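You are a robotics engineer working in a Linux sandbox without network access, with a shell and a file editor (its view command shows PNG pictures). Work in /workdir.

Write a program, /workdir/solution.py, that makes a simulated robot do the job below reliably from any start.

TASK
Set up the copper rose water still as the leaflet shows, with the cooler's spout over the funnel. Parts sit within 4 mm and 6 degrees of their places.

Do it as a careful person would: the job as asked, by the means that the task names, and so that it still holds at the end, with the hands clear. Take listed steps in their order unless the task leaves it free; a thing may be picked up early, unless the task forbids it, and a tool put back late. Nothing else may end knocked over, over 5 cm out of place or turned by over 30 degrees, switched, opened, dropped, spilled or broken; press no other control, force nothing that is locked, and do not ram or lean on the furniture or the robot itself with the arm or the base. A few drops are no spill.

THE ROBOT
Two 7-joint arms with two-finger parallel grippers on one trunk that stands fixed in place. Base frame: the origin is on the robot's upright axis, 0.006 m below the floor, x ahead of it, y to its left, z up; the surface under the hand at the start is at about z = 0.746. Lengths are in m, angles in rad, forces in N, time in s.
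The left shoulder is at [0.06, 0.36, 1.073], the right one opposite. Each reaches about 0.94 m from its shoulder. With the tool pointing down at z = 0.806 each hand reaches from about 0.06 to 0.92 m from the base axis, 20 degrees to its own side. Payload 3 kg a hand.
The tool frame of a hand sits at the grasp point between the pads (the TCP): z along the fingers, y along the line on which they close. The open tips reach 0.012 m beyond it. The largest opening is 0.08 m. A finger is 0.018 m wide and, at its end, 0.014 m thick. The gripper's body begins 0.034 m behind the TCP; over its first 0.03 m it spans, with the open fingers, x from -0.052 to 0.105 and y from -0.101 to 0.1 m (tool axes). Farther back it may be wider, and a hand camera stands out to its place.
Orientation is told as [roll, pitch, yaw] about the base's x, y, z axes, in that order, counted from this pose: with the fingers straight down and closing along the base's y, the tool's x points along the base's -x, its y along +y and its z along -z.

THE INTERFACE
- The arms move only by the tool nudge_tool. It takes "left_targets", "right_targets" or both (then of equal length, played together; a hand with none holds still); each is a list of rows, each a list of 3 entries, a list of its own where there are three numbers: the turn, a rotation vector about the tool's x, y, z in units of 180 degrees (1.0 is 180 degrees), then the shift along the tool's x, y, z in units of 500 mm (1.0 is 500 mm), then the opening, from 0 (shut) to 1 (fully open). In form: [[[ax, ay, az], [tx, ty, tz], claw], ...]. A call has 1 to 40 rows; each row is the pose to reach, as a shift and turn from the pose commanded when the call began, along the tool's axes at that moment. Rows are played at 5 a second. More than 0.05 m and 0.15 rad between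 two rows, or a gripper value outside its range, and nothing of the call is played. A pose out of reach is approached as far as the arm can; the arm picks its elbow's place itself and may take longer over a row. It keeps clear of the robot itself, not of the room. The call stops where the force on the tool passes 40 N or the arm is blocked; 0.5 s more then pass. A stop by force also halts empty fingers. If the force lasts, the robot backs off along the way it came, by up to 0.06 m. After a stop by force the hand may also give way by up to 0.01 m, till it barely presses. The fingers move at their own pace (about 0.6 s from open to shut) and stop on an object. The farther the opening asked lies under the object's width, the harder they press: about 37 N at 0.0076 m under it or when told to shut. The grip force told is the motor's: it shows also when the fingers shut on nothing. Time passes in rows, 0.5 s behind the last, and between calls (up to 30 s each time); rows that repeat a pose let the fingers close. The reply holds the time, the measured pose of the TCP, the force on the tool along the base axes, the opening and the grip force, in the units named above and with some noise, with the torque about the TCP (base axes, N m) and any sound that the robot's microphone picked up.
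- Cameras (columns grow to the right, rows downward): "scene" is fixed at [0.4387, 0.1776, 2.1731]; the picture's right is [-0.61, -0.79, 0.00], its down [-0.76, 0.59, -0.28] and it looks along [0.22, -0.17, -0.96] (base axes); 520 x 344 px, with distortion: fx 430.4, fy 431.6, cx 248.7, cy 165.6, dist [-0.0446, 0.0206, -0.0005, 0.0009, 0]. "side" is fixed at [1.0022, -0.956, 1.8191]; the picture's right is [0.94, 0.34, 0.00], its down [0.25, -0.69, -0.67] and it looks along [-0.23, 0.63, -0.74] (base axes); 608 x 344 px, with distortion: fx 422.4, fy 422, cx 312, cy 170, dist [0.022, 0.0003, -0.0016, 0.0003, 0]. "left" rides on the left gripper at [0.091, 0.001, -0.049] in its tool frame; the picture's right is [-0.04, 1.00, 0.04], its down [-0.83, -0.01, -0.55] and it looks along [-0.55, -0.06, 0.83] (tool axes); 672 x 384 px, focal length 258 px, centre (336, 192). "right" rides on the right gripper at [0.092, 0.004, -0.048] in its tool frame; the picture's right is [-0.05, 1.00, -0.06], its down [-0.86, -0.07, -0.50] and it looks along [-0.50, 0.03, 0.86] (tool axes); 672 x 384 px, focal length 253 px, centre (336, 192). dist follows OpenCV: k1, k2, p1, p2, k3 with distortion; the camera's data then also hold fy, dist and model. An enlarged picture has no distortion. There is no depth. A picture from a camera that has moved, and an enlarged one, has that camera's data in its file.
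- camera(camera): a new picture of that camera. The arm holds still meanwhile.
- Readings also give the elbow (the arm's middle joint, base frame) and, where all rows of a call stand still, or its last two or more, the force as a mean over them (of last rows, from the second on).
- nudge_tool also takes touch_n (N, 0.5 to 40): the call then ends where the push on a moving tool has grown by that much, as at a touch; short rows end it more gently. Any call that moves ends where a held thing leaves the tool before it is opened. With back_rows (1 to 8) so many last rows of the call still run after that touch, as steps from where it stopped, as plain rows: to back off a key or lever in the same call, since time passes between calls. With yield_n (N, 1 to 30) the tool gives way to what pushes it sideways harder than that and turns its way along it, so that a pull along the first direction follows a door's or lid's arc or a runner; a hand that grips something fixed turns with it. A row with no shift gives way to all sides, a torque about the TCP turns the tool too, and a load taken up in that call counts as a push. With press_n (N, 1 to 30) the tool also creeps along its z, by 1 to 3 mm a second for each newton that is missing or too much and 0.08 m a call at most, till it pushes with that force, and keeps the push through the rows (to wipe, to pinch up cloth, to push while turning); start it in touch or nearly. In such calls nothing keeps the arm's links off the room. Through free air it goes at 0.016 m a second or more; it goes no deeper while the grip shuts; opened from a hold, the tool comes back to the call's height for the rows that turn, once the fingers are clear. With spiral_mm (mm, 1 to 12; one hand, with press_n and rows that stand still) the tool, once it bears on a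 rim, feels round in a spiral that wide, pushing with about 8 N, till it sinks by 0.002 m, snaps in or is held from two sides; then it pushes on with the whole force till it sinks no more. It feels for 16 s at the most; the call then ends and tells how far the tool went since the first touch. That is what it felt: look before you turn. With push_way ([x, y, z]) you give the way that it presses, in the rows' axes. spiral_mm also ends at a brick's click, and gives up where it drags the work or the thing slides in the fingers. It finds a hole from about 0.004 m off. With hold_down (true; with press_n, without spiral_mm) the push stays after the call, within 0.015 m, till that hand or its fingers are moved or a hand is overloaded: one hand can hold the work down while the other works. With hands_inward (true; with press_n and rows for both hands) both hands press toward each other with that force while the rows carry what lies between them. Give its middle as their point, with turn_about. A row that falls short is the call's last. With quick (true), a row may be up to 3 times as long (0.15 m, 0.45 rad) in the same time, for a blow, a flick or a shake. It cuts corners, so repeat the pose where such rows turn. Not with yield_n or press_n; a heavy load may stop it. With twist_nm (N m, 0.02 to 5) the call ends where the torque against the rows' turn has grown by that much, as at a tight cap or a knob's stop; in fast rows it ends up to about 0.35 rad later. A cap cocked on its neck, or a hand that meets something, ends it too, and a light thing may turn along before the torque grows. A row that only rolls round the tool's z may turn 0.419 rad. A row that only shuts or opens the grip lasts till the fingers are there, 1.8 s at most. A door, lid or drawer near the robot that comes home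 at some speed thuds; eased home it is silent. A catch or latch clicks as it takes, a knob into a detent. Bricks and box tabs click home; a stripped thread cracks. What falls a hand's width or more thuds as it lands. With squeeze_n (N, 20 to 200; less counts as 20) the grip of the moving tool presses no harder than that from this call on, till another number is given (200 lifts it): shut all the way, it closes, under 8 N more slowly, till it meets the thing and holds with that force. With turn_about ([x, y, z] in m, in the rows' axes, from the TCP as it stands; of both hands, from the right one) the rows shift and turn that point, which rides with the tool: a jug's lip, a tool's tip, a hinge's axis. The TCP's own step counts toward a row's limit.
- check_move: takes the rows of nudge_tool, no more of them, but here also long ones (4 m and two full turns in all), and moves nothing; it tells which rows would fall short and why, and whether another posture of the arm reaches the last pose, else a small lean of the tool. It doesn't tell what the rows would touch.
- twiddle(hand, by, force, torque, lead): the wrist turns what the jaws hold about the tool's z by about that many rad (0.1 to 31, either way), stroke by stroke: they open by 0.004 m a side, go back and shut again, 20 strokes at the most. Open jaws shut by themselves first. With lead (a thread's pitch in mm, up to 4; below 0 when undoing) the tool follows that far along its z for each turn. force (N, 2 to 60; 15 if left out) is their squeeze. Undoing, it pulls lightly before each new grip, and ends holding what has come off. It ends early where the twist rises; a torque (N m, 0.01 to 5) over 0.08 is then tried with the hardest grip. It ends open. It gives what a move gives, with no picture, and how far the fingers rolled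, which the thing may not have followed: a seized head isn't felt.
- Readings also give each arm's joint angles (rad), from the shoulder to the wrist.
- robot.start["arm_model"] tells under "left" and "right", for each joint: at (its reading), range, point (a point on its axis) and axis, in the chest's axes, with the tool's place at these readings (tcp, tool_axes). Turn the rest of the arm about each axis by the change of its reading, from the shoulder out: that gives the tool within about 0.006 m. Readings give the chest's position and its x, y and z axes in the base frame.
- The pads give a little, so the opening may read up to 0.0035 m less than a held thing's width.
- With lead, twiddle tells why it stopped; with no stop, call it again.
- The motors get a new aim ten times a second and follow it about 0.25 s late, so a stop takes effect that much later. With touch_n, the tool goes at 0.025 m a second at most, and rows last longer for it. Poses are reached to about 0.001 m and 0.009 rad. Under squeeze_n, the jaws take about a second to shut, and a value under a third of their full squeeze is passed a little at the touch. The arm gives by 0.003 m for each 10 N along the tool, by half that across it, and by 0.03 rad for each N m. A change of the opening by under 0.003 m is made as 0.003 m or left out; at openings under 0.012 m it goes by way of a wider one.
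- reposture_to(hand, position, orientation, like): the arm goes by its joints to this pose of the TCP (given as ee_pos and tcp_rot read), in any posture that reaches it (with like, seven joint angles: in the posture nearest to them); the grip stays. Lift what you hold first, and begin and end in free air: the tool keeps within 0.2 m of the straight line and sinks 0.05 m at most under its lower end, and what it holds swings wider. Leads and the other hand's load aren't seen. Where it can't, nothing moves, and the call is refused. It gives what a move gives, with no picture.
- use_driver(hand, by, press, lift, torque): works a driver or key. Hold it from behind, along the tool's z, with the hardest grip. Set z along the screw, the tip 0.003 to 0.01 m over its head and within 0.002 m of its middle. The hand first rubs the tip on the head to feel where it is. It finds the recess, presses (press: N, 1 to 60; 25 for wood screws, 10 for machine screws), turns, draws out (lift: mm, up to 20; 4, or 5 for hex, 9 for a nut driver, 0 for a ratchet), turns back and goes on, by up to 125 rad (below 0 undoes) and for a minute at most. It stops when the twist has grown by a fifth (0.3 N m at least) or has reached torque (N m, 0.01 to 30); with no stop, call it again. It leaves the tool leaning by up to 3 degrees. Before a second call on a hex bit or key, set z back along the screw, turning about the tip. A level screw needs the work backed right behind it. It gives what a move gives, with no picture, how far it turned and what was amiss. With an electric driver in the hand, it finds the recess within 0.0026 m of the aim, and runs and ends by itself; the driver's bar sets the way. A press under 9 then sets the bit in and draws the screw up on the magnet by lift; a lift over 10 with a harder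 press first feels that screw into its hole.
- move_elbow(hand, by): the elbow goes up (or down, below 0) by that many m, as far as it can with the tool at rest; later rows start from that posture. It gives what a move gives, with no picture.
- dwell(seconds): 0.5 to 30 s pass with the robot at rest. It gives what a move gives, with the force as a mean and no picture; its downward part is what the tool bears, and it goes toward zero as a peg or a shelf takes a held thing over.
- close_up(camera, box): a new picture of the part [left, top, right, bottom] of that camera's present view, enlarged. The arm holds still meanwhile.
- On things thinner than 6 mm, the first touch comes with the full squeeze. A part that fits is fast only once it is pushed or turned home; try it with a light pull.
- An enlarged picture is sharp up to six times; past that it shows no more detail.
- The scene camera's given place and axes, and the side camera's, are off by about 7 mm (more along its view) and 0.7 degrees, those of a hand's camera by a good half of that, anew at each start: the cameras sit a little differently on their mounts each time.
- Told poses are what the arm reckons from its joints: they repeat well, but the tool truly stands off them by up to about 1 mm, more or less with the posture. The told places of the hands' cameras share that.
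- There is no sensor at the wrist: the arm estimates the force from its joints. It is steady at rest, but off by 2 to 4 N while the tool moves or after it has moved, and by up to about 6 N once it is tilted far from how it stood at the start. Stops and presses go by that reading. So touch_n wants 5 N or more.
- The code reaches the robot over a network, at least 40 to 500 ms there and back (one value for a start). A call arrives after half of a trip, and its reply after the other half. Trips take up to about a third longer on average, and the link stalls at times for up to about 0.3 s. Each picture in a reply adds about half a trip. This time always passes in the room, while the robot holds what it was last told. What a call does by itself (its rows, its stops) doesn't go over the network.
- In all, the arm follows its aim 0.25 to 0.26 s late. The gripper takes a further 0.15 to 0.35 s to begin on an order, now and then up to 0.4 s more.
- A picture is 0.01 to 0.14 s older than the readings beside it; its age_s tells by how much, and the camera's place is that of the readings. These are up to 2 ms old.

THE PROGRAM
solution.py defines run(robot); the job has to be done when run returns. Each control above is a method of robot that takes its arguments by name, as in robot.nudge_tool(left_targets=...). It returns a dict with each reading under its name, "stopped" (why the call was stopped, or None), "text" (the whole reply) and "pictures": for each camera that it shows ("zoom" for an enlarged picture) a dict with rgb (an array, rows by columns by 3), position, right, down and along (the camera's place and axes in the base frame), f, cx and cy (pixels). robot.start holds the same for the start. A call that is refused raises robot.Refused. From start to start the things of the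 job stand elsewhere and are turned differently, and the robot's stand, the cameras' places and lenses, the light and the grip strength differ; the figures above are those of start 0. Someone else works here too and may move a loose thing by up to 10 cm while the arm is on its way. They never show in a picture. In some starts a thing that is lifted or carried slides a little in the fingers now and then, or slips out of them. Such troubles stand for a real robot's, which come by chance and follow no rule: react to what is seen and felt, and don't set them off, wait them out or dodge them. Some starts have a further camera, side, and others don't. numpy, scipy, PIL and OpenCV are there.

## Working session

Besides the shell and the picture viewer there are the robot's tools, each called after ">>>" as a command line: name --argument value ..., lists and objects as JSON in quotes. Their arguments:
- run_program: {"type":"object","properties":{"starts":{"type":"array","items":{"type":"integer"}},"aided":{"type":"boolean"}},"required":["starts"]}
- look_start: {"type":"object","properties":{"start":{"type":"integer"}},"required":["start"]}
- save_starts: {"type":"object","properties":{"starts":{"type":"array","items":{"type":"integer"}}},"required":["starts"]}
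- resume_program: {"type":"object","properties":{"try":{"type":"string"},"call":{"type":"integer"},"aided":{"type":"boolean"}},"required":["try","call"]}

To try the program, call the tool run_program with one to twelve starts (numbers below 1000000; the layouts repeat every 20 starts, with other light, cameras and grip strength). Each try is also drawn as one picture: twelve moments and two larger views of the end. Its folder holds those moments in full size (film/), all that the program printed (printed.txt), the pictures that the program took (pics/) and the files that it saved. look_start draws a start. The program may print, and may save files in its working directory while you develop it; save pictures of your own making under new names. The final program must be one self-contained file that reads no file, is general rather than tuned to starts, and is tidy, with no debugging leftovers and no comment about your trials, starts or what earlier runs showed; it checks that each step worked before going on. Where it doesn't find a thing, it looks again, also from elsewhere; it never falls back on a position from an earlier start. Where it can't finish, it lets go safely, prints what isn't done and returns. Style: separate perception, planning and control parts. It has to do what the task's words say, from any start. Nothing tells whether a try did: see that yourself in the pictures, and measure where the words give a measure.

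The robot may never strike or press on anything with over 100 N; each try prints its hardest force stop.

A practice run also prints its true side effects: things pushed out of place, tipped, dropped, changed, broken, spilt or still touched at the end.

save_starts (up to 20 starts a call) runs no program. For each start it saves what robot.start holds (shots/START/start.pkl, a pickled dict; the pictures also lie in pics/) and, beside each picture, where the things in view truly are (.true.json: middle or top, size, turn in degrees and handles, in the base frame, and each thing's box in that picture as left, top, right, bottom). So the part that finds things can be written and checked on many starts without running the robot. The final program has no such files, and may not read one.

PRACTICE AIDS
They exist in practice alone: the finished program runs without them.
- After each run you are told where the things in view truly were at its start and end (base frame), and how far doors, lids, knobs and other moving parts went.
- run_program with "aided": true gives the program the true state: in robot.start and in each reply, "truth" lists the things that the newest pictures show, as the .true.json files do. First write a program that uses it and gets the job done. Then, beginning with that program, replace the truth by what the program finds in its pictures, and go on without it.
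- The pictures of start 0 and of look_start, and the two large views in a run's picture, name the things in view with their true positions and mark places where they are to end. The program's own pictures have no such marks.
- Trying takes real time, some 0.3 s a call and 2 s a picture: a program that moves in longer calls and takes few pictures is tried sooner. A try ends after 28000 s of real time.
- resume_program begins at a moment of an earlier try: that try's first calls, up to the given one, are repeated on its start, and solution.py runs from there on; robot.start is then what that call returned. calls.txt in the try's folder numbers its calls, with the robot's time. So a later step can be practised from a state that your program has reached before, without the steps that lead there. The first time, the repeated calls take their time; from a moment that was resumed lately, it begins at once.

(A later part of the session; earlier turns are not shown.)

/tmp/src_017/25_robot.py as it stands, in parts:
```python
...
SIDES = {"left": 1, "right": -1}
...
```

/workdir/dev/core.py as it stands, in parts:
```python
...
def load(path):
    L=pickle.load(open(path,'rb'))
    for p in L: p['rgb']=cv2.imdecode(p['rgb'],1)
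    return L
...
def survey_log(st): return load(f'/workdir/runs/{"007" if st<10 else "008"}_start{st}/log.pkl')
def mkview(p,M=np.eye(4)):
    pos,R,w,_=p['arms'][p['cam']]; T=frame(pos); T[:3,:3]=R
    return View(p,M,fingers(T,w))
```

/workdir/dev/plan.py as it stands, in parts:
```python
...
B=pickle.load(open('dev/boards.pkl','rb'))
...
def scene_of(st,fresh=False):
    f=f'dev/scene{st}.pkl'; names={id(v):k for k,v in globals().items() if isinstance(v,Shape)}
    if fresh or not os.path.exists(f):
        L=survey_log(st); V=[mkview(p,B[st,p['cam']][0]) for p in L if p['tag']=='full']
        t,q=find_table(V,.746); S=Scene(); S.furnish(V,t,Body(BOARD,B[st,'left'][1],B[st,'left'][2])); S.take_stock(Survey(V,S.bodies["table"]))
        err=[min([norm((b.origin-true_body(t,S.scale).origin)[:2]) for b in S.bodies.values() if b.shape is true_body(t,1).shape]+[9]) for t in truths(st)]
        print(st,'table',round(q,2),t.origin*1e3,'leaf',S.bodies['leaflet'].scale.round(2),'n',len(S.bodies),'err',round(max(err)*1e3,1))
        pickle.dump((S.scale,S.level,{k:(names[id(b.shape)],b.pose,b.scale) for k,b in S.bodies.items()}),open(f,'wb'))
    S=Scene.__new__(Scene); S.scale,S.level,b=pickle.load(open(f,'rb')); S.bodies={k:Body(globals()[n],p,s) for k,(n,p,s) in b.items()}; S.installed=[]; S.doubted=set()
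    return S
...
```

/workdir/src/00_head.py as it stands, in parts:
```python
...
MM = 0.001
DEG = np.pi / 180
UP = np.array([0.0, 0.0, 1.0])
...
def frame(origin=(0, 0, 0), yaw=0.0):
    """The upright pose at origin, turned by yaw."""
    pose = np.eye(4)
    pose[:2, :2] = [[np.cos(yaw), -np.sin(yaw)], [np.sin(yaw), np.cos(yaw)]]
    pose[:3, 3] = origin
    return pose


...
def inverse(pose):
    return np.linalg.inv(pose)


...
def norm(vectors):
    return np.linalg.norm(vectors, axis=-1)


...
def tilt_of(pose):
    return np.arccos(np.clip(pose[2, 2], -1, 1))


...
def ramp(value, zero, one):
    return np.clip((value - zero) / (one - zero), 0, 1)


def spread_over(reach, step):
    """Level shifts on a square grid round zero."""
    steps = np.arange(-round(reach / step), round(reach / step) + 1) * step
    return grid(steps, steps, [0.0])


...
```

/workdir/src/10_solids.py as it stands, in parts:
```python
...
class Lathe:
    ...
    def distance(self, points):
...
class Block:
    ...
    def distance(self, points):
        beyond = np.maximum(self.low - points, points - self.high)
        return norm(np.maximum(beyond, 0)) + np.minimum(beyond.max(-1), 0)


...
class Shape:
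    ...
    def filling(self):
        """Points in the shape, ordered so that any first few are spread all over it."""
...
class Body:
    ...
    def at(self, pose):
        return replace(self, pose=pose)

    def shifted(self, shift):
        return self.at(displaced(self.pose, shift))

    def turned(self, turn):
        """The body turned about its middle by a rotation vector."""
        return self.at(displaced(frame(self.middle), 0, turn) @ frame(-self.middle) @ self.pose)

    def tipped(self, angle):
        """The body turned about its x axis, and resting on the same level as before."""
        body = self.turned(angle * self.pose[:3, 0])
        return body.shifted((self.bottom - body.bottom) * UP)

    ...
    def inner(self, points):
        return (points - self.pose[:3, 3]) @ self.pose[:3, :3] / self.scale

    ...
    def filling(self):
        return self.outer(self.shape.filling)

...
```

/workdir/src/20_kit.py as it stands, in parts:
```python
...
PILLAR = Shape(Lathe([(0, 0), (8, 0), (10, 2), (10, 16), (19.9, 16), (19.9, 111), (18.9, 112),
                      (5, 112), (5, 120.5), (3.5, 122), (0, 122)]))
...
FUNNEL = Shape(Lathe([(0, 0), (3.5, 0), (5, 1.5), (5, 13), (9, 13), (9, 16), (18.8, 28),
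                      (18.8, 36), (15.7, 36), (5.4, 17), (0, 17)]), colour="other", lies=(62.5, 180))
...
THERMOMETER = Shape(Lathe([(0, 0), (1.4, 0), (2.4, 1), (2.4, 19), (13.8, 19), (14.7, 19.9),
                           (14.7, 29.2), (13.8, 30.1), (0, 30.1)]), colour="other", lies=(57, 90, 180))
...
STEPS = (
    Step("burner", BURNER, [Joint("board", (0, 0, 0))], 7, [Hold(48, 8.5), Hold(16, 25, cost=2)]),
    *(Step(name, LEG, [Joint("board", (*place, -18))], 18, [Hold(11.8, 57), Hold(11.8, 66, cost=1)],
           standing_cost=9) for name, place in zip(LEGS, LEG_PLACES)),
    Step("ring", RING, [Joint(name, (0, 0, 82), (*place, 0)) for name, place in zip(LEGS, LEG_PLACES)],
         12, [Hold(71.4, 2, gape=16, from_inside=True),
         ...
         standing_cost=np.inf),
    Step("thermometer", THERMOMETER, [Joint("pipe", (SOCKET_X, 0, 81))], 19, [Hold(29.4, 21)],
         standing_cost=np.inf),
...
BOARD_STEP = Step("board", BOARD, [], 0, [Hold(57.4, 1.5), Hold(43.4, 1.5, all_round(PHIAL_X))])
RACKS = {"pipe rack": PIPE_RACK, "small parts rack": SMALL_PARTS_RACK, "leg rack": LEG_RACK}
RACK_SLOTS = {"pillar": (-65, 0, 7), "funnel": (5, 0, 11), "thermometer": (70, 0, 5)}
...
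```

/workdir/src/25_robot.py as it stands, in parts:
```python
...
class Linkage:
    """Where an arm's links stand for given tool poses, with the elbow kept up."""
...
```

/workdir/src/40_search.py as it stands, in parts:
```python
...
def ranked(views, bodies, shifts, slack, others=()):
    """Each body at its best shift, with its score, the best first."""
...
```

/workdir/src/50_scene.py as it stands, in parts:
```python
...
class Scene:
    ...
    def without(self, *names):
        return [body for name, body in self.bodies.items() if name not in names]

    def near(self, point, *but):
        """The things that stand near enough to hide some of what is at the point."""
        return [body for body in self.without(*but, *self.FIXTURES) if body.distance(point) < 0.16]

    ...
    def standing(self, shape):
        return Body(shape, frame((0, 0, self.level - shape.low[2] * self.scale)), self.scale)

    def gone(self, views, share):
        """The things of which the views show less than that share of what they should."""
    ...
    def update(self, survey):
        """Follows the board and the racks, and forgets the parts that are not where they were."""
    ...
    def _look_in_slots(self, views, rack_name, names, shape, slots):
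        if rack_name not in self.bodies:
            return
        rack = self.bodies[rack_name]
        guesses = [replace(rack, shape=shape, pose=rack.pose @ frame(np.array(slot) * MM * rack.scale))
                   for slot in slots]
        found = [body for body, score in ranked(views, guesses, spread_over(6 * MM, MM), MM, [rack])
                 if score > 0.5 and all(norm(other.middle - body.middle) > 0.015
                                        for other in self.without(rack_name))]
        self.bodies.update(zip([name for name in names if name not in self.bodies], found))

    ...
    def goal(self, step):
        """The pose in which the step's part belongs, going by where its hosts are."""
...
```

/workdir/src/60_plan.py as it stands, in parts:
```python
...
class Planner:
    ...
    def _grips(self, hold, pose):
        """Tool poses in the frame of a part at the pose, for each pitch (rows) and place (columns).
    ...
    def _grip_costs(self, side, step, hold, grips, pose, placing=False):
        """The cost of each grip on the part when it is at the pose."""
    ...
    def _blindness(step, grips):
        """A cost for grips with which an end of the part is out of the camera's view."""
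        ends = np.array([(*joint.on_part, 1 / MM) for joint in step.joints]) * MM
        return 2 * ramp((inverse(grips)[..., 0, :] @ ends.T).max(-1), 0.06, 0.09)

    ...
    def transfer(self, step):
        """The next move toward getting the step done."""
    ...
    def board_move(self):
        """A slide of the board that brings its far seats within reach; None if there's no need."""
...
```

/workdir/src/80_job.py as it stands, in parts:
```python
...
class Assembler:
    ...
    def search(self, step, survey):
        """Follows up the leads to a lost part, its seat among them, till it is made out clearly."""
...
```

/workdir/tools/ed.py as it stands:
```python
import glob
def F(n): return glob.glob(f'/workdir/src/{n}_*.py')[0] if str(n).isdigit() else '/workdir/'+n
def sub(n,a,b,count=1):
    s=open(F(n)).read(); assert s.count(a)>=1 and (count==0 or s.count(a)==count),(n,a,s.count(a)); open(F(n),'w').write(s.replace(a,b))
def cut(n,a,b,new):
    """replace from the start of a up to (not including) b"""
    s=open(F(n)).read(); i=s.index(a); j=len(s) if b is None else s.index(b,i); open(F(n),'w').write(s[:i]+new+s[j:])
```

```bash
        self.aim = poses[-1] if ended else self.pose
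        return ended and self._near_aim(5 * MM)

''')
sub(70,'''    def set_opening(''','''    def keep_elbow_up(self):
        """Raises the elbow if it has sagged to one side."""
        if norm(self.elbow - self.linkage.joints(self.pose[None])[0][0]) > 0.06:
            self._command(self.robot.move_elbow, hand=self.side, by=0.15)
            self.aim = self.pose

    def set_opening(''')
E
PYTHONPATH=tools python /tmp/e.py && cat > src/80_job.py <<'E'
# ======================================================================================
# Control: the job
# ======================================================================================

ROUGH_TABLE_HEIGHT = 0.742
# Tool x, y, pitch and yaw from which the left hand overlooks its half of the table.
LOOKOUTS = ((0.60, 0.32, 0, 0), (0.74, 0.36, 0.15, -1.57), (0.76, 0.26, 0.35, -3.0),
            (0.68, 0.12, 0, -1.3), (0.62, 0.08, 0, 0), (0.72, 0.12, 0, 1.2))


def lookouts(side, tours_made):
    """Tool poses that overlook one half of the table, from a little elsewhere each time."""
    sign, aside = SIDES[side], (0, 0, 0.07, -0.05)[tours_made % 4]
    return tool_poses([(x, sign * (y + aside) - 0.06, 1.03, 0, pitch, sign * yaw)
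                       for x, y, pitch, yaw in LOOKOUTS])


class Assembler:
    TOUCH = 7
    HOVER = 25 * MM
    TRIES = 8

    def __init__(self, robot):
        self.arms = {side: Arm(robot, side) for side in SIDES}
        self.scene = Scene()
        self.planner = Planner(self.scene, {side: arm.linkage for side, arm in self.arms.items()})
        self.tours_made = 0
        self.way_back = None  # the transfer that would return the held part, and its depth there

    # ---- moving about

    def travel(self, arm, pose):
        """Takes the hand through free air to the pose."""
        if not arm.load:
            arm.keep_elbow_up()
        arm.fly(self.planner.way(arm.side, arm.aim, pose, max(arm.width, arm.opening), arm.load))

    def travel_near(self, arm, pose):
        width = max(arm.width, arm.opening)
        self.travel(arm, self.planner.free_pose(arm.side, pose, width, arm.load))

    @staticmethod
    def parked(arm):
        return norm(arm.pose[:3, 3] - parking(arm.side)) < 0.02

    def park(self, arm):
        if not self.parked(arm):
            self.travel(arm, tool_poses([*parking(arm.side), 0, 0, 0])[0])

    def call_on(self, side):
        """The arm of that side, with the other one out of its way."""
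        for arm in self.arms.values():
            if arm.side != side:
                self.park(arm)
        return self.arms[side]

    def tour(self, side):
        """Takes a hand to each of its lookouts in turn."""
        arm = self.call_on(side)
        arm.opening = FULL_OPENING
        for pose in lookouts(side, self.tours_made):
            self.travel_near(arm, pose)
            yield arm

    # ---- getting to know the table

    def get_acquainted(self):
        """Finds the table, the board and the parts, and how the cameras sit on the hands."""
        views, fingertips = {}, {}
        for side, arm in self.arms.items():
            pictures, tools = zip(*[(arm.picture(), arm.pose) for _ in self.tour(side)])
            fingertips[side] = fingertip_view(pictures), Body(OPEN_FINGERTIPS, tools[0])
            arm.mount = rough_mount(*fingertips[side])
            views[side] = [View(picture, arm.mount, fingers(tool, FULL_OPENING))
                           for picture, tool in zip(pictures, tools)]
        self.tours_made += 1
        all_views = sum(views.values(), [])
        table, _ = find_table(all_views, ROUGH_TABLE_HEIGHT)
        guess = Body(BOARD, frame((table.origin[2] + 0.021) * UP), 0.96)
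        guess, _ = Survey(all_views, table).find(guess, slack=5 * MM)
        boards = []
        for side, arm in reversed(self.arms.items()):
            close_views = [arm.look_at(guess.middle, 0.15) for _ in self.tour(side)]
            arm.mount, board, quality = fit_mount(close_views, guess, *fingertips[side], arm.mount)
            if quality < 0.6:
                raise Setback("the board was not found")
            boards.append(board)
            for view in views[side]:
                view.pose = view.told @ arm.mount
        board = replace(boards[0], scale=np.mean([board.scale for board in boards]))
        self.scene.furnish(all_views, table, board)
        self.scene.take_stock(Survey(all_views, self.scene.bodies["table"]))

    def look_around(self):
        """Looks the table over anew, and searches for the parts that are not where they were."""
        sides = sorted(SIDES, key=lambda side: self.parked(self.arms[side]))
        survey = Survey([arm.look() for side in sides for arm in self.tour(side)], self.scene.bodies["table"])
        self.tours_made += 1
        self.scene.update(survey)
        for step in STEPS:
            if step.name not in self.scene.bodies:
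                self.search(step, survey)

    def inspect(self, point):
        """Close views of a place from three sides."""
        arm = self.call_on("left" if point[1] > 0 else "right")
        arm.opening, views = FULL_OPENING, []
        for tool in tool_poses([(0, 0, 0, 0, -0.15, yaw) for yaw in (-1.5, 0, 1.5)]):
            self.travel_near(arm, vantage(point, tool, 0.23))
            views.append(arm.look_at(point, 0.085))
        return views

    def search(self, step, survey):
        """Follows up the leads to a lost part, its seat among them, till it is made out clearly."""
        part, places = self.scene.standing(step.shape), self.scene.leads(step, survey)
        if self.scene.hosts_ready(step):
            seated = part.at(self.scene.goal(step))
            likely = clarity_of(survey.views, seated, self.scene.near(seated.middle)) > 0.3
            places.insert(0 if likely else 1, seated.middle)
        finds = [(None, SEEN)]
        for place in places:
            finds.append(find_fallen(self.inspect(place), part, place, self.scene.near(place)))
            if not self.scene.has_room_for(finds[-1][0]):
                finds.pop()
            elif finds[-1][1] > 0.62:
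                break
        found, _ = max(finds, key=lambda find: find[1])
        if found:
            self.scene.bodies[step.name] = found

    def check_surroundings(self, arm):
        for name in self.scene.gone([arm.look()], 0.3):
            raise Setback(f"the {name} is not where it was")

    def measure(self, name, views, **options):
        if not self.scene.refine(name, views, **options):
            if name not in ("board", *self.scene.installed):
                self.scene.doubted.add(name)
            raise Setback(f"the {name} is not where it was")
        return self.scene.bodies[name]

    def measure_hosts(self, arm, transfer):
        """Looks at each seat of the part from two sides, with the hand turned as it will be there."""
        for joint, mouth in zip(transfer.step.joints, self.scene.mouths(transfer.step)):
            pose, views = vantage(mouth, transfer.release, 0.15), []
            for aside in (-0.035, 0.035):
                self.travel_near(arm, pose @ frame((0, aside, 0)))
                views.append(arm.look_at(mouth, 0.05))
            self.measure(joint.host, views, pivot=mouth)

    # ---- taking a part

    def grasp(self, arm, transfer, wary):
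        name, hold = transfer.step.name, transfer.hold
        wide, width, _ = openings(hold, self.scene.scale)
        arm.opening, part = wide, self.scene.bodies[name]
        self.travel_near(arm, vantage(part.middle, part.pose @ transfer.grip, 0.18))
        part = self.measure(name, [arm.look_at(part.corners)], tilt=0)
        self.travel(arm, raised(part.pose @ transfer.grip, 0.05))
        if wary:
            self.check_surroundings(arm)
        for _ in range(2):
            part = self.measure(name, [arm.look_at(part.corners)], tilt=0)
            target = part.pose @ transfer.grip
            if difference(arm.aim, target)[0] > 0.6 * MM:
                arm.move(target, 5 * MM, touch_n=10)
            if difference(arm.pose, target)[0] > 3 * MM:
                raise Setback(f"the hand met something on its way down to the {name}")
        arm.set_opening(width + 0.01 if hold.from_inside else 0.0)
        if abs(arm.width - width) > 5 * MM:
            arm.set_opening(wide)
            raise Setback(f"the fingers missed the {name}")
        del self.scene.bodies[name]
        arm.load = Body(transfer.step.shape, inverse(arm.pose) @ part.pose, part.scale)

    def measure_load(self, arm, name):
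        """Sees how the part sits in the fingers."""
        if arm.empty:
            raise Setback(f"the {name} slipped out of the fingers")
        points = arm.held.filling
        view = arm.look_at([points, points - 0.015 * UP])
        view.screens = fingers(arm.pose, arm.width)
        held, quality = find_in_hand(view, arm.held, arm.pose)
        if quality < SEEN:
            raise Setback(f"the {name} was not made out in the fingers")
        arm.load = held.at(inverse(arm.pose) @ held.pose)

    # ---- placing a part

    def lower(self, arm, name, goal, depth, fall=0):
        """Brings the held part down to the goal, or to the fall over it; tells whether it got there."""
        def tool_at(height):
            return raised(goal @ inverse(arm.load.pose), height)

        self.travel(arm, arm.linkage.within_reach(tool_at(depth + self.HOVER)[None])[0])
        self.measure_load(arm, name)
        if arm.move(tool_at(depth + 4 * MM), 4 * MM, touch_n=self.TOUCH):
            for push in (self.TOUCH, 2 * self.TOUCH):
                arm.move(tool_at(fall or -7 * MM), 2 * MM, touch_n=push)
                if arm.empty or abs(arm.held.origin[2] - goal[2, 3] - fall) < 3 * MM:
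                    return True
        arm.rise(goal[2, 3] + depth + self.HOVER - arm.held.origin[2])
        return False

    def set_down(self, arm, transfer):
        """Takes the held part to its place or spot; returns its pose there."""
        step, in_place = transfer.step, transfer.spot is None
        depth, fall = np.array([step.depth, step.fall]) * MM * self.scene.scale * in_place
        for attempt in range(3):
            if in_place and attempt == 2:
                self.measure_hosts(arm, transfer)
            self.measure_load(arm, step.name)
            goal = self.scene.goal(step) if in_place else transfer.spot
            goal = goal @ self.planner.turn_to_place(transfer, arm.load, goal)
            if self.lower(arm, step.name, goal, depth, fall):
                return goal
        raise Setback(f"the {step.name} does not go into its seat")

    def open_jaws(self, arm, hold):
        """Opens the jaws, a little higher up if they are hemmed in."""
        gripping, released = arm.opening, openings(hold, self.scene.scale)[2]
        arm.set_opening(released)
        for _ in range(3):
            if not arm.empty:
                arm.set_opening(gripping)
                arm.rise(3 * MM)
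                arm.set_opening(released)
        arm.load = None

    def let_go(self, arm, transfer, pose):
        """Leaves the part and sees how it came to rest near the pose."""
        step = transfer.step
        self.open_jaws(arm, transfer.hold)
        shape = step.showing if step.showing and transfer.spot is None else step.shape
        part = self.scene.bodies[step.name] = Body(shape, pose, self.scene.scale)
        views = [arm.look_at(part.corners)]
        arm.rise(0.04)
        self.travel_near(arm, vantage(part.middle, arm.aim, 0.17))
        views.append(arm.look_at(part.corners))
        if transfer.sliding:
            turns = [part.at(part.pose @ frame(yaw=yaw * DEG)) for yaw in range(-14, 15)]
            self.scene.bodies[step.name] = ranked(views, turns, spread_over(8 * MM, 2 * MM), 2 * MM)[0][0]
        self.measure(step.name, views, tilt=0.03)

    def slide(self, arm, transfer):
        """Draws the held thing over the table to its spot; returns how far it got."""
        start = arm.held.pose
        arm.move(transfer.spot @ inverse(arm.load.pose), 2 * MM, touch_n=15)
        others = set(transfer.sliding) - {transfer.step.name}
        self.scene.bodies.update(self.scene.moved(others, arm.held.pose @ inverse(start)))
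        return arm.held.pose

    def carry_out(self, transfer, wary=False):
        """Makes the transfer; if wary, only while everything in view is where it was."""
        arm = self.call_on(transfer.side)
        if transfer.spot is None:
            arm.opening = FULL_OPENING
            self.measure_hosts(arm, transfer)
            if wary:
                self.check_surroundings(arm)
        self.grasp(arm, transfer, wary)
        if transfer.sliding:
            self.let_go(arm, transfer, self.slide(arm, transfer))
            return
        lift = self.planner.lift(arm.held)
        self.way_back = replace(transfer, spot=arm.held.pose), lift - self.HOVER
        arm.rise(lift)
        self.let_go(arm, transfer, self.set_down(arm, transfer))

    # ---- after a setback

    def put_back(self, arm):
        """Returns the held part to where it came from; tells whether that worked."""
        transfer, depth = self.way_back
        try:
            arrived = self.lower(arm, transfer.step.name, transfer.spot, depth)
        except Setback:
            return False
        if arrived:
            self.let_go(arm, transfer, transfer.spot)
        return arrived

    def put_aside(self, arm):
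        """Lowers the held part till it touches bare table, and leaves it there."""
        transfer, _ = self.way_back
        for spot in self.planner.free_spots(transfer.step)[:1]:
            foot = arm.held.middle * (1 - UP) + arm.held.bottom * UP
            self.travel_near(arm, displaced(arm.aim, spot[:3, 3] - foot + 0.05 * UP))
        arm.move(raised(arm.aim, self.scene.level - arm.held.bottom - 0.01), 4 * MM, touch_n=self.TOUCH)
        self.open_jaws(arm, transfer.hold)
        arm.rise(0.1)

    def withdraw(self):
        """Empties the hands and takes them up, out of whatever they were at."""
        for arm in self.arms.values():
            if arm.load and not arm.empty and not self.put_back(arm) and not arm.empty:
                self.put_aside(arm)
            arm.load = None
            if not self.parked(arm):
                arm.rise(np.clip(self.scene.level + 0.4 - arm.pose[2, 3], 0, 0.06))

    # ---- the whole job

    def advance(self, step, wary):
        """Makes one move toward getting the step done, or notes that it is."""
        if step.name not in self.scene.bodies:
            raise Setback(f"the {step.name} was not found")
        if not self.scene.seated(step):
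            transfer = self.planner.transfer(step)
            if np.isinf(transfer.cost):
                self.scene.doubted.add(step.name)
                raise Setback(f"no hand can bring the {step.name} to its place")
            self.carry_out(transfer, wary)
        if self.scene.seated(step):
            self.scene.installed.append(step.name)

    def prepare(self):
        """Gets to know the table, and draws the board nearer if its seats are out of reach."""
        self.get_acquainted()
        if any(step.name not in self.scene.bodies for step in STEPS):
            self.look_around()
        slide = self.planner.board_move()
        if slide:
            self.carry_out(slide)

    def build(self):
        """Puts the parts in place in turn, till all are or one has been tried too often."""
        tries, unsure = Counter(), False
        while self.scene.undone and tries[self.scene.undone[0].name] < self.TRIES:
            tries[self.scene.undone[0].name] += 1
            try:
                if not self.scene.bodies:
                    self.prepare()
                elif unsure:
                    self.withdraw()
                    self.look_around()
                self.advance(self.scene.undone[0], wary=not unsure)
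                unsure = False
            except Setback as setback:
                print(f"Setback: {setback}.")
                unsure = True

    def stand_clear(self):
        self.withdraw()
        for arm in self.arms.values():
            self.park(arm)


def run(robot):
    assembler = Assembler(robot)
    assembler.build()
    try:
        assembler.stand_clear()
    except Setback as setback:
        print(f"The hands are not parked: {setback}.")
    undone = [step.name for step in assembler.scene.undone]
    print(f"Not in place: {', '.join(undone)}." if undone else "The still is set up.")
E
cat > /tmp/e.py <<'E'
from ed import *
sub(50,'''    scale: float = 1.0
''','''    doubted: set = field(default_factory=set)
    scale: float = 1.0
''')
sub(50,'''    def without(''','''    @property
    def undone(self):
        return [step for step in STEPS if step.name not in self.installed]

    def without(''')
sub(50,'''    def standing(''','''    def has_room_for(self, body):
        """Whether the body could be where it is, without being in another one."""
        overlap = np.min([other.distance(body.filling) for other in self.without()], 0) < -0.5 * MM
        return overlap.mean() < 0.2

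    def standing(''')
sub(50,'''        for name in shifted | set(self.gone(survey.views, 0.25)) - {"board"}:
            self.forget(name)
''','''        for name in (shifted | self.doubted | set(self.gone(survey.views, 0.25))) - {"board"}:
            self.forget(name)
        self.doubted.clear()
''')
sub('dev/plan.py','S.take_stock(V)','S.take_stock(Survey(V,S.bodies["table"]))')
sub('dev/plan.py','S.installed=[]','S.installed=[]; S.doubted=set()')
sub('dev/plan.py','''b=S.bodies[T.step.name]; v=''','''b=S.bodies[T.step.name]
        if T.side is None: o.append(T.step.name+' INF'); S.bodies[T.step.name]=b.at(S.goal(T.step)); return
        v=''')
E
PYTHONPATH=tools python /tmp/e.py && mkdir -p /tmp/oldscenes && mv dev/scene*.pkl /tmp/oldscenes/ && (OMP_NUM_THREADS=1 python dev/plan.py 0 1 2 3 4 5 6 7 8 9 > dev/plan0.out 2>&1 & OMP_NUM_THREADS=1 python dev/plan.py 10 11 12 13 14 15 16 17 18 19 > dev/plan1.out 2>&1; wait); cat dev/plan0.out dev/plan1.out | sed -E 's/table.*leaf [0-9.]+//'
```

```text
0  n 24 err 2.3
0 colu r18*:4 coil l42:6 (3s)
1  n 24 err 1.7
1 burn r12*:6 ring l24:7 colu l30*:5 phia l0:8> (5s)
2  n 24 err 1.7
2 firs r24*:6 ring l30:7 colu l24*:5 (3s)
3  n 24 err 1.7
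3 firs l36:6 pipe r36:4 (3s)
4  n 24 err 1.8
4 ring l36*:7 colu r18*:4 cool l-12:9> (15s)
5  n 23 err 9000.0
Traceback (most recent call last):
  File "/workdir/dev/plan.py", line 36, in <module>
    print(a,*simulate(S),f'({time.time()-t0:.0f}s)',flush=True)
             ~~~~~~~~^^^
  File "/workdir/dev/plan.py", line 27, in simulate
    T=P.transfer(step); do(T)
  File "/workdir/src/60_plan.py", line 197, in transfer
    part = self.scene.bodies[step.name]
           ~~~~~~~~~~~~~~~~~^^^^^^^^^^^
KeyError: 'funnel'
10  n 24 err 1.4
10 colu l0*:4 (3s)
11  n 24 err 2.0
11 burn l42*:8 firs r30*:7 ring l36*:9 colu l30*:6 dome l36:3 pipe r36:4 (6s)
12  n 24 err 1.9
12 phia r12*:4 pipe r36:5 (3s)
13  n 24 err 1.1
13 burn l-12*:5 (3s)
14  n 24 err 2.2
14 burn r42:6 colu l0:19> ring l36:14> boil l36:4 colu l36*:6 (13s)
15  n 24 err 1.5
Traceback (most recent call last):
  File "/workdir/dev/plan.py", line 36, in <module>
    print(a,*simulate(S),f'({time.time()-t0:.0f}s)',flush=True)
             ~~~~~~~~^^^
  File "/workdir/dev/plan.py", line 23, in simulate
    T=P.board_move()
  File "/workdir/src/60_plan.py", line 229, in board_move
    return next((replace(move, sliding=("board",)) for move in moves if np.isfinite(move.cost)), None)
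  File "/workdir/src/60_plan.py", line 229, in <genexpr>
    return next((replace(move, sliding=("board",)) for move in moves if np.isfinite(move.cost)), None)
                                                               ^^^^^
  File "/workdir/src/60_plan.py", line 228, in <genexpr>
    moves = (self._best_move(BOARD_STEP, pose, motion @ pose) for motion, _ in slides[:10])
             ~~~~~~~~~~~~~~~^^^^^^^^^^^^^^^^^^^^^^^^^^^^^^^^^
  File "/workdir/src/60_plan.py", line 129, in _best_move
    taking = self._grip_costs(side, step, hold, grips, start) + self._blindness(step, grips)
                                                                ~~~~~~~~~~~~~~~^^^^^^^^^^^^^
  File "/workdir/src/60_plan.py", line 121, in _blindness
    return 2 * ramp((inverse(grips)[..., 0, :] @ ends.T).max(-1), 0.06, 0.09)
                     ~~~~~~~~~~~~~~~~~~~~~~~~~~^~~~~~~~
ValueError: matmul: Input operand 1 has a mismatch in its core dimension 0, with gufunc signature (n?,k),(k,m?)->(n?,m?) (size 0 is different from 4)
```

```bash
cd /workdir && cat > /tmp/e.py <<'E'
from ed import *
sub(60,'''        ends = np.array([(*joint.on_part, 1 / MM) for joint in step.joints]) * MM
        return 2 * ramp((inverse(grips)[..., 0, :] @ ends.T).max(-1), 0.06, 0.09)''','''        ahead = inverse(grips)[..., 0, :] @ np.insert(step.shape.filling[:10], 3, 1, axis=1).T
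        return 2 * ramp(ahead.max(-1), 0.065, 0.095)''')
E
PYTHONPATH=tools python /tmp/e.py; cat > dev/t4.py <<'E'
from plan import *
st=5; L=survey_log(st); V=[mkview(p,B[st,p['cam']][0]) for p in L if p['tag']=='full']; S=scene_of(st)
rack=S.bodies['small parts rack']
for n,sh in (('funnel',FUNNEL),('thermometer',THERMOMETER),('pillar',PILLAR)):
    g=[replace(rack,shape=sh,pose=rack.pose@frame(np.array(s)*MM*rack.scale)) for s in np.array([(1, 1, 1), (-1, 1, 1)]) * RACK_SLOTS[n]]
    print(n,[(round(s,2),rack.inner(b.origin)*1e3) for b,s in ranked(V,g,spread_over(6*MM,MM),MM,[rack])])
    print([k for k,o in S.bodies.items() if norm(o.middle-g[0].middle)<.03])
E
python dev/t4.py
```

```text
funnel [(np.float64(0.45), array([-6.49, -0.17, 11.  ])), (np.float64(0.44), array([-3.91, -1.01, 11.  ]))]
['small parts rack']
thermometer [(np.float64(0.54), array([-71.49,  -0.17,   5.  ])), (np.float64(0.43), array([70.,  0.,  5.]))]
[]
pillar [(np.float64(0.75), array([65.,  0.,  7.])), (np.float64(0.1), array([-65.84,   7.43,   7.  ]))]
[]
```

```bash
cd /workdir && cat > /tmp/e.py <<'E'
from ed import *
cut(50,'        found = [body for body, score in ranked(views, guesses, spread_over(6','        self.bodies.update(zip(','''        scored = ranked(views, guesses, spread_over(6 * MM, MM), MM, self.near(rack.middle))
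        found = [body for body, score in scored if score > self.FOUND
                 and all(norm(other.origin - body.origin) > 0.02 for other in self.without(rack_name))]
''')
sub('dev/plan.py',"'err',round(max(err)*1e3,1))","'err',round(max(err)*1e3,1),'gone',S.gone(V,.55),[n for v in V for n in S.gone([v],.35)])")
E
PYTHONPATH=tools python /tmp/e.py; rm dev/scene*.pkl;  (OMP_NUM_THREADS=1 python dev/plan.py 0 1 2 3 4 5 6 7 8 9 > dev/plan0.out 2>&1 & OMP_NUM_THREADS=1 python dev/plan.py 10 11 12 13 14 15 16 17 18 19 > dev/plan1.out 2>&1; wait); cat dev/plan0.out dev/plan1.out | sed -E 's/table.*leaf [0-9.]+//'
```

```text
0  n 24 err 2.3 gone [] []
0 colu r18*:4 coil l42:6 (3s)
1  n 24 err 1.7 gone [] []
1 burn r12*:6 ring l24:7 colu l30*:5 phia l0:8> (5s)
2  n 24 err 1.7 gone [] []
2 firs r24*:6 ring l30:7 colu l24*:5 (3s)
3  n 24 err 1.7 gone [] []
3 firs l36:6 pipe r36:4 (3s)
4  n 24 err 1.8 gone [] []
4 ring l36*:7 colu r18*:4 cool l-12:9> (11s)
5  n 24 err 1.4 gone [] ['thermometer']
5 (3s)
6  n 24 err 1.0 gone [] []
6 pipe r-18:10>> (5s)
7  n 24 err 2.3 gone [] []
7 burn r6:9> colu l-6*:4 peta r42:5 pipe r42:6 ther r36:5 (4s)
8  n 24 err 2.0 gone [] []
8 (3s)
9  n 24 err 1.5 gone [] []
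9 colu l24*:4 (3s)
10  n 24 err 1.4 gone [] []
10 colu l0*:4 (3s)
11  n 24 err 2.0 gone [] []
11 burn l42*:8 firs r30*:7 ring l36*:9 colu l30*:6 dome l36:3 pipe r36:4 (6s)
12  n 24 err 1.9 gone [] []
12 phia r12*:4 pipe r36:5 (3s)
13  n 24 err 1.1 gone [] []
13 burn l-12*:5 (3s)
14  n 24 err 2.2 gone [] ['coil', 'third leg']
14 burn r42:6 colu l0:19> ring l36:14> boil l36:4 colu l36*:6 (11s)
15  n 24 err 1.5 gone [] []
15 boar l24:4>> ring l42*:9 (3s)
16  n 24 err 1.5 gone [] []
16 peta r36:5 cool r-24*:5 pipe r36:5 ther r36:5 (2s)
17  n 24 err 1.1 gone [] []
17 cool l30*:5 pipe r36:5 ther r36:5 (2s)
18  n 24 err 3.6 gone [] []
18 boar r-12*:3>> cool r-12*:4 pipe r-6:10>> (7s)
19  n 24 err 1.6 gone [] []
19 boar l24:4>> burn l24*:6 pipe r18:10>> pipe r36:4 (6s)
```

```bash
cd /workdir && sed -i 's/self.scene.gone(\[arm.look()\], 0.3)/self.scene.gone([arm.look()], 0.25)/' src/80_job.py && cat > dev/lying.py <<'E'
from plan import *
rng=np.random.default_rng(int(sys.argv[1])); R={}
only=sys.argv[2] if sys.argv[2]!='-' else ''
for st in map(int,sys.argv[3:]):
    S=scene_of(st); LK={h:Linkage(h,st0) for h in SIDES}; T=Planner(S,LK).board_move()
    if T: S.bodies['board']=S.bodies['board'].at(T.spot)
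    for step in STEPS:
        g=S.goal(step)
        if len(step.shape.lies) and re.search(only,step.name):
            for k in range(200):
                u=rng.uniform(.2,.8); p=S.bodies[step.name].origin*u+g[:3,3]*(1-u)+rng.normal(0,.04,3); tilt=rng.choice([t for t in step.shape.lies if t<3])
                b=S.standing(step.shape).tipped(tilt).turned(rng.uniform(0,6.28)*UP); b=b.shifted((p-b.middle)*(1-UP))
                room=min(o.distance(b.filling).min() for o in S.without('table',step.name))
                if room>0.012 and S.bodies['table'].inner(b.middle)[0]>.02: break
            S2=replace(S,bodies={**S.bodies,step.name:b}); P=Planner(S2,LK); o=''; t0=time.time()
            for k in range(5):
                T=P.transfer(step)
                if T.side is None or np.isinf(T.cost): o+='X'; break
                if T.spot is None: o+='P'; break
                o+='c' if T.step.name!=step.name else 's' if tilt_of(T.spot)<.1 else 'l'
                S2.bodies[T.step.name]=S2.bodies[T.step.name].at(T.spot)
            R.setdefault(step.name,[]).append(o+(f'({time.time()-t0:.0f}s)' if time.time()-t0>20 else ''))
        S.bodies[step.name]=S.bodies[step.name].at(g); S.installed.append(step.name)
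for n,v in R.items(): print(f'{n:12s}',*v)
E
(OMP_NUM_THREADS=1 python dev/lying.py 0 - 0 1 2 3 4 5 6 7 > dev/plan0.out 2>&1 & OMP_NUM_THREADS=1 python dev/lying.py 1 - 10 11 12 13 14 15 16 17 > dev/plan1.out 2>&1; wait); paste dev/plan0.out <(cut -c13- dev/plan1.out)
```

```text
Still running in the background as job /tmp/bash_jobs.1000/a24722884b43 (pid 21561).
```

```bash
cat /tmp/bash_jobs.1000/a24722884b43/stdout
```

```text
burner       lP(35s) lP lP lP(34s) P P lP(30s) lsP	 sP sP lP lP X sP lP(31s) P
first leg    csP sP lsP lP sP X cP P	 X X cP X lP X cP P
second leg   lP X X lP lP P cP lP	 X X lP X lP X lP X
third leg    X lP lP X P lP lP P	 X X P P X P lP P
boiler       X lP lP X X X X X	 cP lP X X clP X X X
sieve plate  X lP X X lP X X P	 X lP X X lP lP X X
column       P lP(32s) P P P X P lP(33s)	 P X lP(33s) P X P P P
petal sieve  X lP P lP lP X lP X	 lP lP lP P P lP X P
dome         P lP X X P X P X	 X P lP P P X P X
phial        P sP lsP lP(41s) sP cP sP P	 lP cP lP(28s) sP X lP(37s) P P
pillar       X X sP X X X P lP	 P P lP P X lP lP lP
funnel       P P P cP X X P P	 P lP X X P lP P P
cooler       X lsP(156s) lsP(53s) P X sP sP lsP(71s)	 sP lP(248s) sP lP(224s) sP sP X sP
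coil         X X lP lP X P lP lP	 X lP P X X P X P
pipe         X P X P X X P X	 P lP X lP X X X X
thermometer  P lP P lP X X P P	 lP P P P X P P lP
```

```bash
cd /workdir && cat > dev/t5.py <<'E'
from plan import *
# on a bare table: which pitches can take a lying part, and which can place it
st=int(sys.argv[1]); S=scene_of(st); LK={h:Linkage(h,st0) for h in SIDES}
def rng_(a): 
    a=sorted(set(int(round(x)) for x in a)); return f'{a[0]}..{a[-1]}' if a else '-'
for step in STEPS:
    g=S.goal(step)
    for tilt in step.shape.lies:
        if step.name in('second leg',): continue
        o=[]
        for hold in step.holds:
            b=S.standing(step.shape).tipped(tilt).turned(-np.sign(tilt)*np.pi/2*UP); b=b.shifted((np.array([.7,.1,0])-b.middle)*(1-UP))
            P=Planner(replace(S,bodies={'table':S.bodies['table']}),LK); G=P._grips(hold,b.pose); c=P._grip_costs('left',step,hold,G,b.pose); pit=(np.arange(len(G))-len(G)//2)*6
            stand=P._grip_costs('left',step,hold,G,frame((.7,.1,S.level)))
            P=Planner(replace(S,bodies={n:S.bodies[n] for n in (*S.FIXTURES,'board',*S.installed)}),LK); c2=np.min([P._grip_costs(h,step,hold,G,g,True) for h in SIDES],0)
            f=np.isfinite(c).any(1)
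            o.append(f'take {rng_(pit[f&(pit<0)])} {rng_(pit[f&(pit>=0)])} stand {rng_(pit[np.isfinite(stand).any(1)])} place {rng_(pit[np.isfinite(c2).any(1)])}')
        print(step.name,round(tilt/DEG),' | '.join(o))
    S.bodies[step.name]=S.bodies[step.name].at(g); S.installed.append(step.name)
E
python dev/t5.py 0
```

```text
burner 90 take -114..-66 66..120 stand -24..60 place -36..60 | take -114..-72 72..114 stand -36..66 place -42..72
first leg 90 take -108..-78 78..120 stand -48..78 place -54..78 | take -108..-78 78..126 stand -54..78 place -54..78
third leg 90 take -108..-78 78..120 stand -48..78 place -54..78 | take -108..-78 78..126 stand -54..78 place -54..78
boiler 90 take -84..-66 66..84 stand -54..78 place -54..78
boiler 116 take -60..-60 - stand -54..78 place -54..78
boiler 180 take - - stand -54..78 place -54..78
sieve plate 106 take -126..-96 96..120 stand -54..78 place -54..78
column 90 take -102..-66 66..102 stand -36..72 place -54..78 | take -102..-72 72..102 stand -42..78 place -54..78
column 180 take - - stand -36..72 place -54..78 | take - - stand -42..78 place -54..78
petal sieve 90 take -120..-72 72..126 stand -42..78 place -54..78
petal sieve 123 take -126..-114 114..126 stand -42..78 place -54..78
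dome 72 take -102..-54 54..102 stand -48..78 place -54..78
dome 122 take - - stand -48..78 place -54..78
phial 90 take -114..-78 78..120 stand -36..72 place -48..78 | take -114..-72 72..120 stand -48..78 place -54..78
pillar 90 take -90..-72 72..114 stand -54..78 place -54..78
funnel 63 take -84..-48 48..96 stand -30..66 place -54..78
funnel 180 take - - stand -30..66 place -54..78
cooler 90 take -102..-72 72..102 stand -42..78 place -54..78 | take -102..-72 72..102 stand -48..78 place -54..78
cooler -90 take -102..-66 66..102 stand -42..78 place -54..78 | take -102..-66 66..102 stand -48..78 place -54..78
cooler 180 take - - stand -42..78 place -54..78 | take - - stand -48..78 place -54..78
coil 90 take -90..-72 72..108 stand -54..78 place -54..78
coil 112 take - 102..108 stand -54..78 place -54..78
pipe 88 take -108..-96 96..126 stand -54..78 place -54..78 | take - - stand -6..6 place -54..78
pipe -88 take -108..-96 96..126 stand -54..78 place -54..78 | take - - stand -6..6 place -54..78
thermometer 57 take -78..-42 42..90 stand -30..66 place -54..78
thermometer 90 take -108..-78 78..120 stand -30..66 place -54..78
thermometer 180 take - - stand -30..66 place -54..78
```

```bash
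cd /workdir && cat > dev/t5.py <<'E'
from plan import *
st=int(sys.argv[1]); S=scene_of(st); LK={h:Linkage(h,st0) for h in SIDES}
for step in STEPS:
    for tilt in step.shape.lies:
        if step.name in('second leg','third leg') or tilt<0: continue
        o=[]
        for hold in step.holds:
          for yaw in range(0,360,45):
            b=S.standing(step.shape).tipped(tilt).turned((yaw-90)*DEG*UP); b=b.shifted((np.array([.7,.1,0])-b.middle)*(1-UP))
            P=Planner(replace(S,bodies={'table':S.bodies['table']}),LK); G=P._grips(hold,b.pose); c=np.min([P._grip_costs(h,step,hold,G,b.pose) for h in SIDES],0); pit=(np.arange(len(G))-len(G)//2)*6
            o.append(abs(pit[np.isfinite(c).any(1)]).min(initial=999))
          o.append('|')
        print(step.name,round(tilt/DEG),*o)
E
python dev/t5.py 0; python - <<'E'
import pickle,numpy as np
np.set_printoptions(precision=4,suppress=True)
s=pickle.load(open('/workdir/shots/0/start.pkl','rb')); m=s['arm_model']['left']
for k,v in m.items(): print(k,np.array(v).tolist())
E
```

```text
burner 90 30 30 30 60 60 30 30 30 | 30 30 30 60 66 36 30 30 |
first leg 90 36 36 36 72 72 42 36 42 | 36 36 36 72 72 48 36 42 |
boiler 90 18 18 18 60 72 36 18 24 |
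boiler 116 54 54 54 84 999 60 54 54 |
boiler 180 999 999 999 999 999 999 999 999 |
sieve plate 106 54 54 54 90 90 66 54 60 |
column 90 24 24 24 60 66 36 24 30 | 24 24 24 60 66 36 24 30 |
column 180 999 999 999 999 999 999 999 999 | 999 999 999 999 999 999 999 999 |
petal sieve 90 24 24 24 60 66 36 24 24 |
petal sieve 123 114 114 114 114 114 114 114 114 |
dome 72 0 0 0 48 48 24 0 12 |
dome 122 999 999 999 999 999 999 999 999 |
phial 90 36 36 36 66 66 42 36 42 | 36 36 36 72 72 48 36 42 |
pillar 90 36 36 36 66 72 42 36 36 |
funnel 63 6 6 6 36 36 12 6 6 |
funnel 180 999 999 999 999 999 999 999 999 |
cooler 90 24 24 24 54 66 42 24 36 | 24 24 24 54 72 42 24 36 |
cooler 180 999 999 999 999 999 999 999 999 | 999 999 999 999 999 999 999 999 |
coil 90 30 30 30 66 72 42 30 30 |
coil 112 90 90 90 999 96 90 90 90 |
pipe 88 36 36 36 72 96 54 36 96 | 999 999 999 999 999 999 999 999 |
thermometer 57 0 0 0 30 36 6 0 6 |
thermometer 90 36 36 36 66 66 42 36 42 |
thermometer 180 999 999 999 999 999 999 999 999 |
at [0.19809, 0.10175, 0.09826, 2.0539, -0.01204, 0.98594, 0.30247]
range [[-2.86234, 2.86234], [-1.72788, 1.72788], [-2.86234, 2.86234], [0.10472, 3.03687], [-2.86234, 2.86234], [-0.57596, 3.12414], [-3.64774, 2.07694]]
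point [[0.06, 0.36, 0.0], [0.06, 0.36, 0.0], [0.0915, 0.3537, 0.3144], [0.17, 0.3297, 0.306], [0.5195, 0.2217, 0.163], [0.5195, 0.2217, 0.163], [0.6035, 0.1954, 0.056]]
axis [[0.0, 0.0, -1.0], [0.1968, 0.9805, 0.0], [-0.0996, 0.02, -0.9948], [0.2915, 0.9565, -0.01], [-0.7962, 0.2484, 0.5517], [0.2979, 0.9546, 0.0001], [-0.0005, 0.0001, 1.0]]
slides [False, False, False, False, False, False, False]
tcp [0.6036, 0.1954, -0.044]
tool_axes [[-1.0, 0.0001, -0.0005], [0.0001, 1.0, -0.0001], [0.0005, -0.0001, -1.0]]
```

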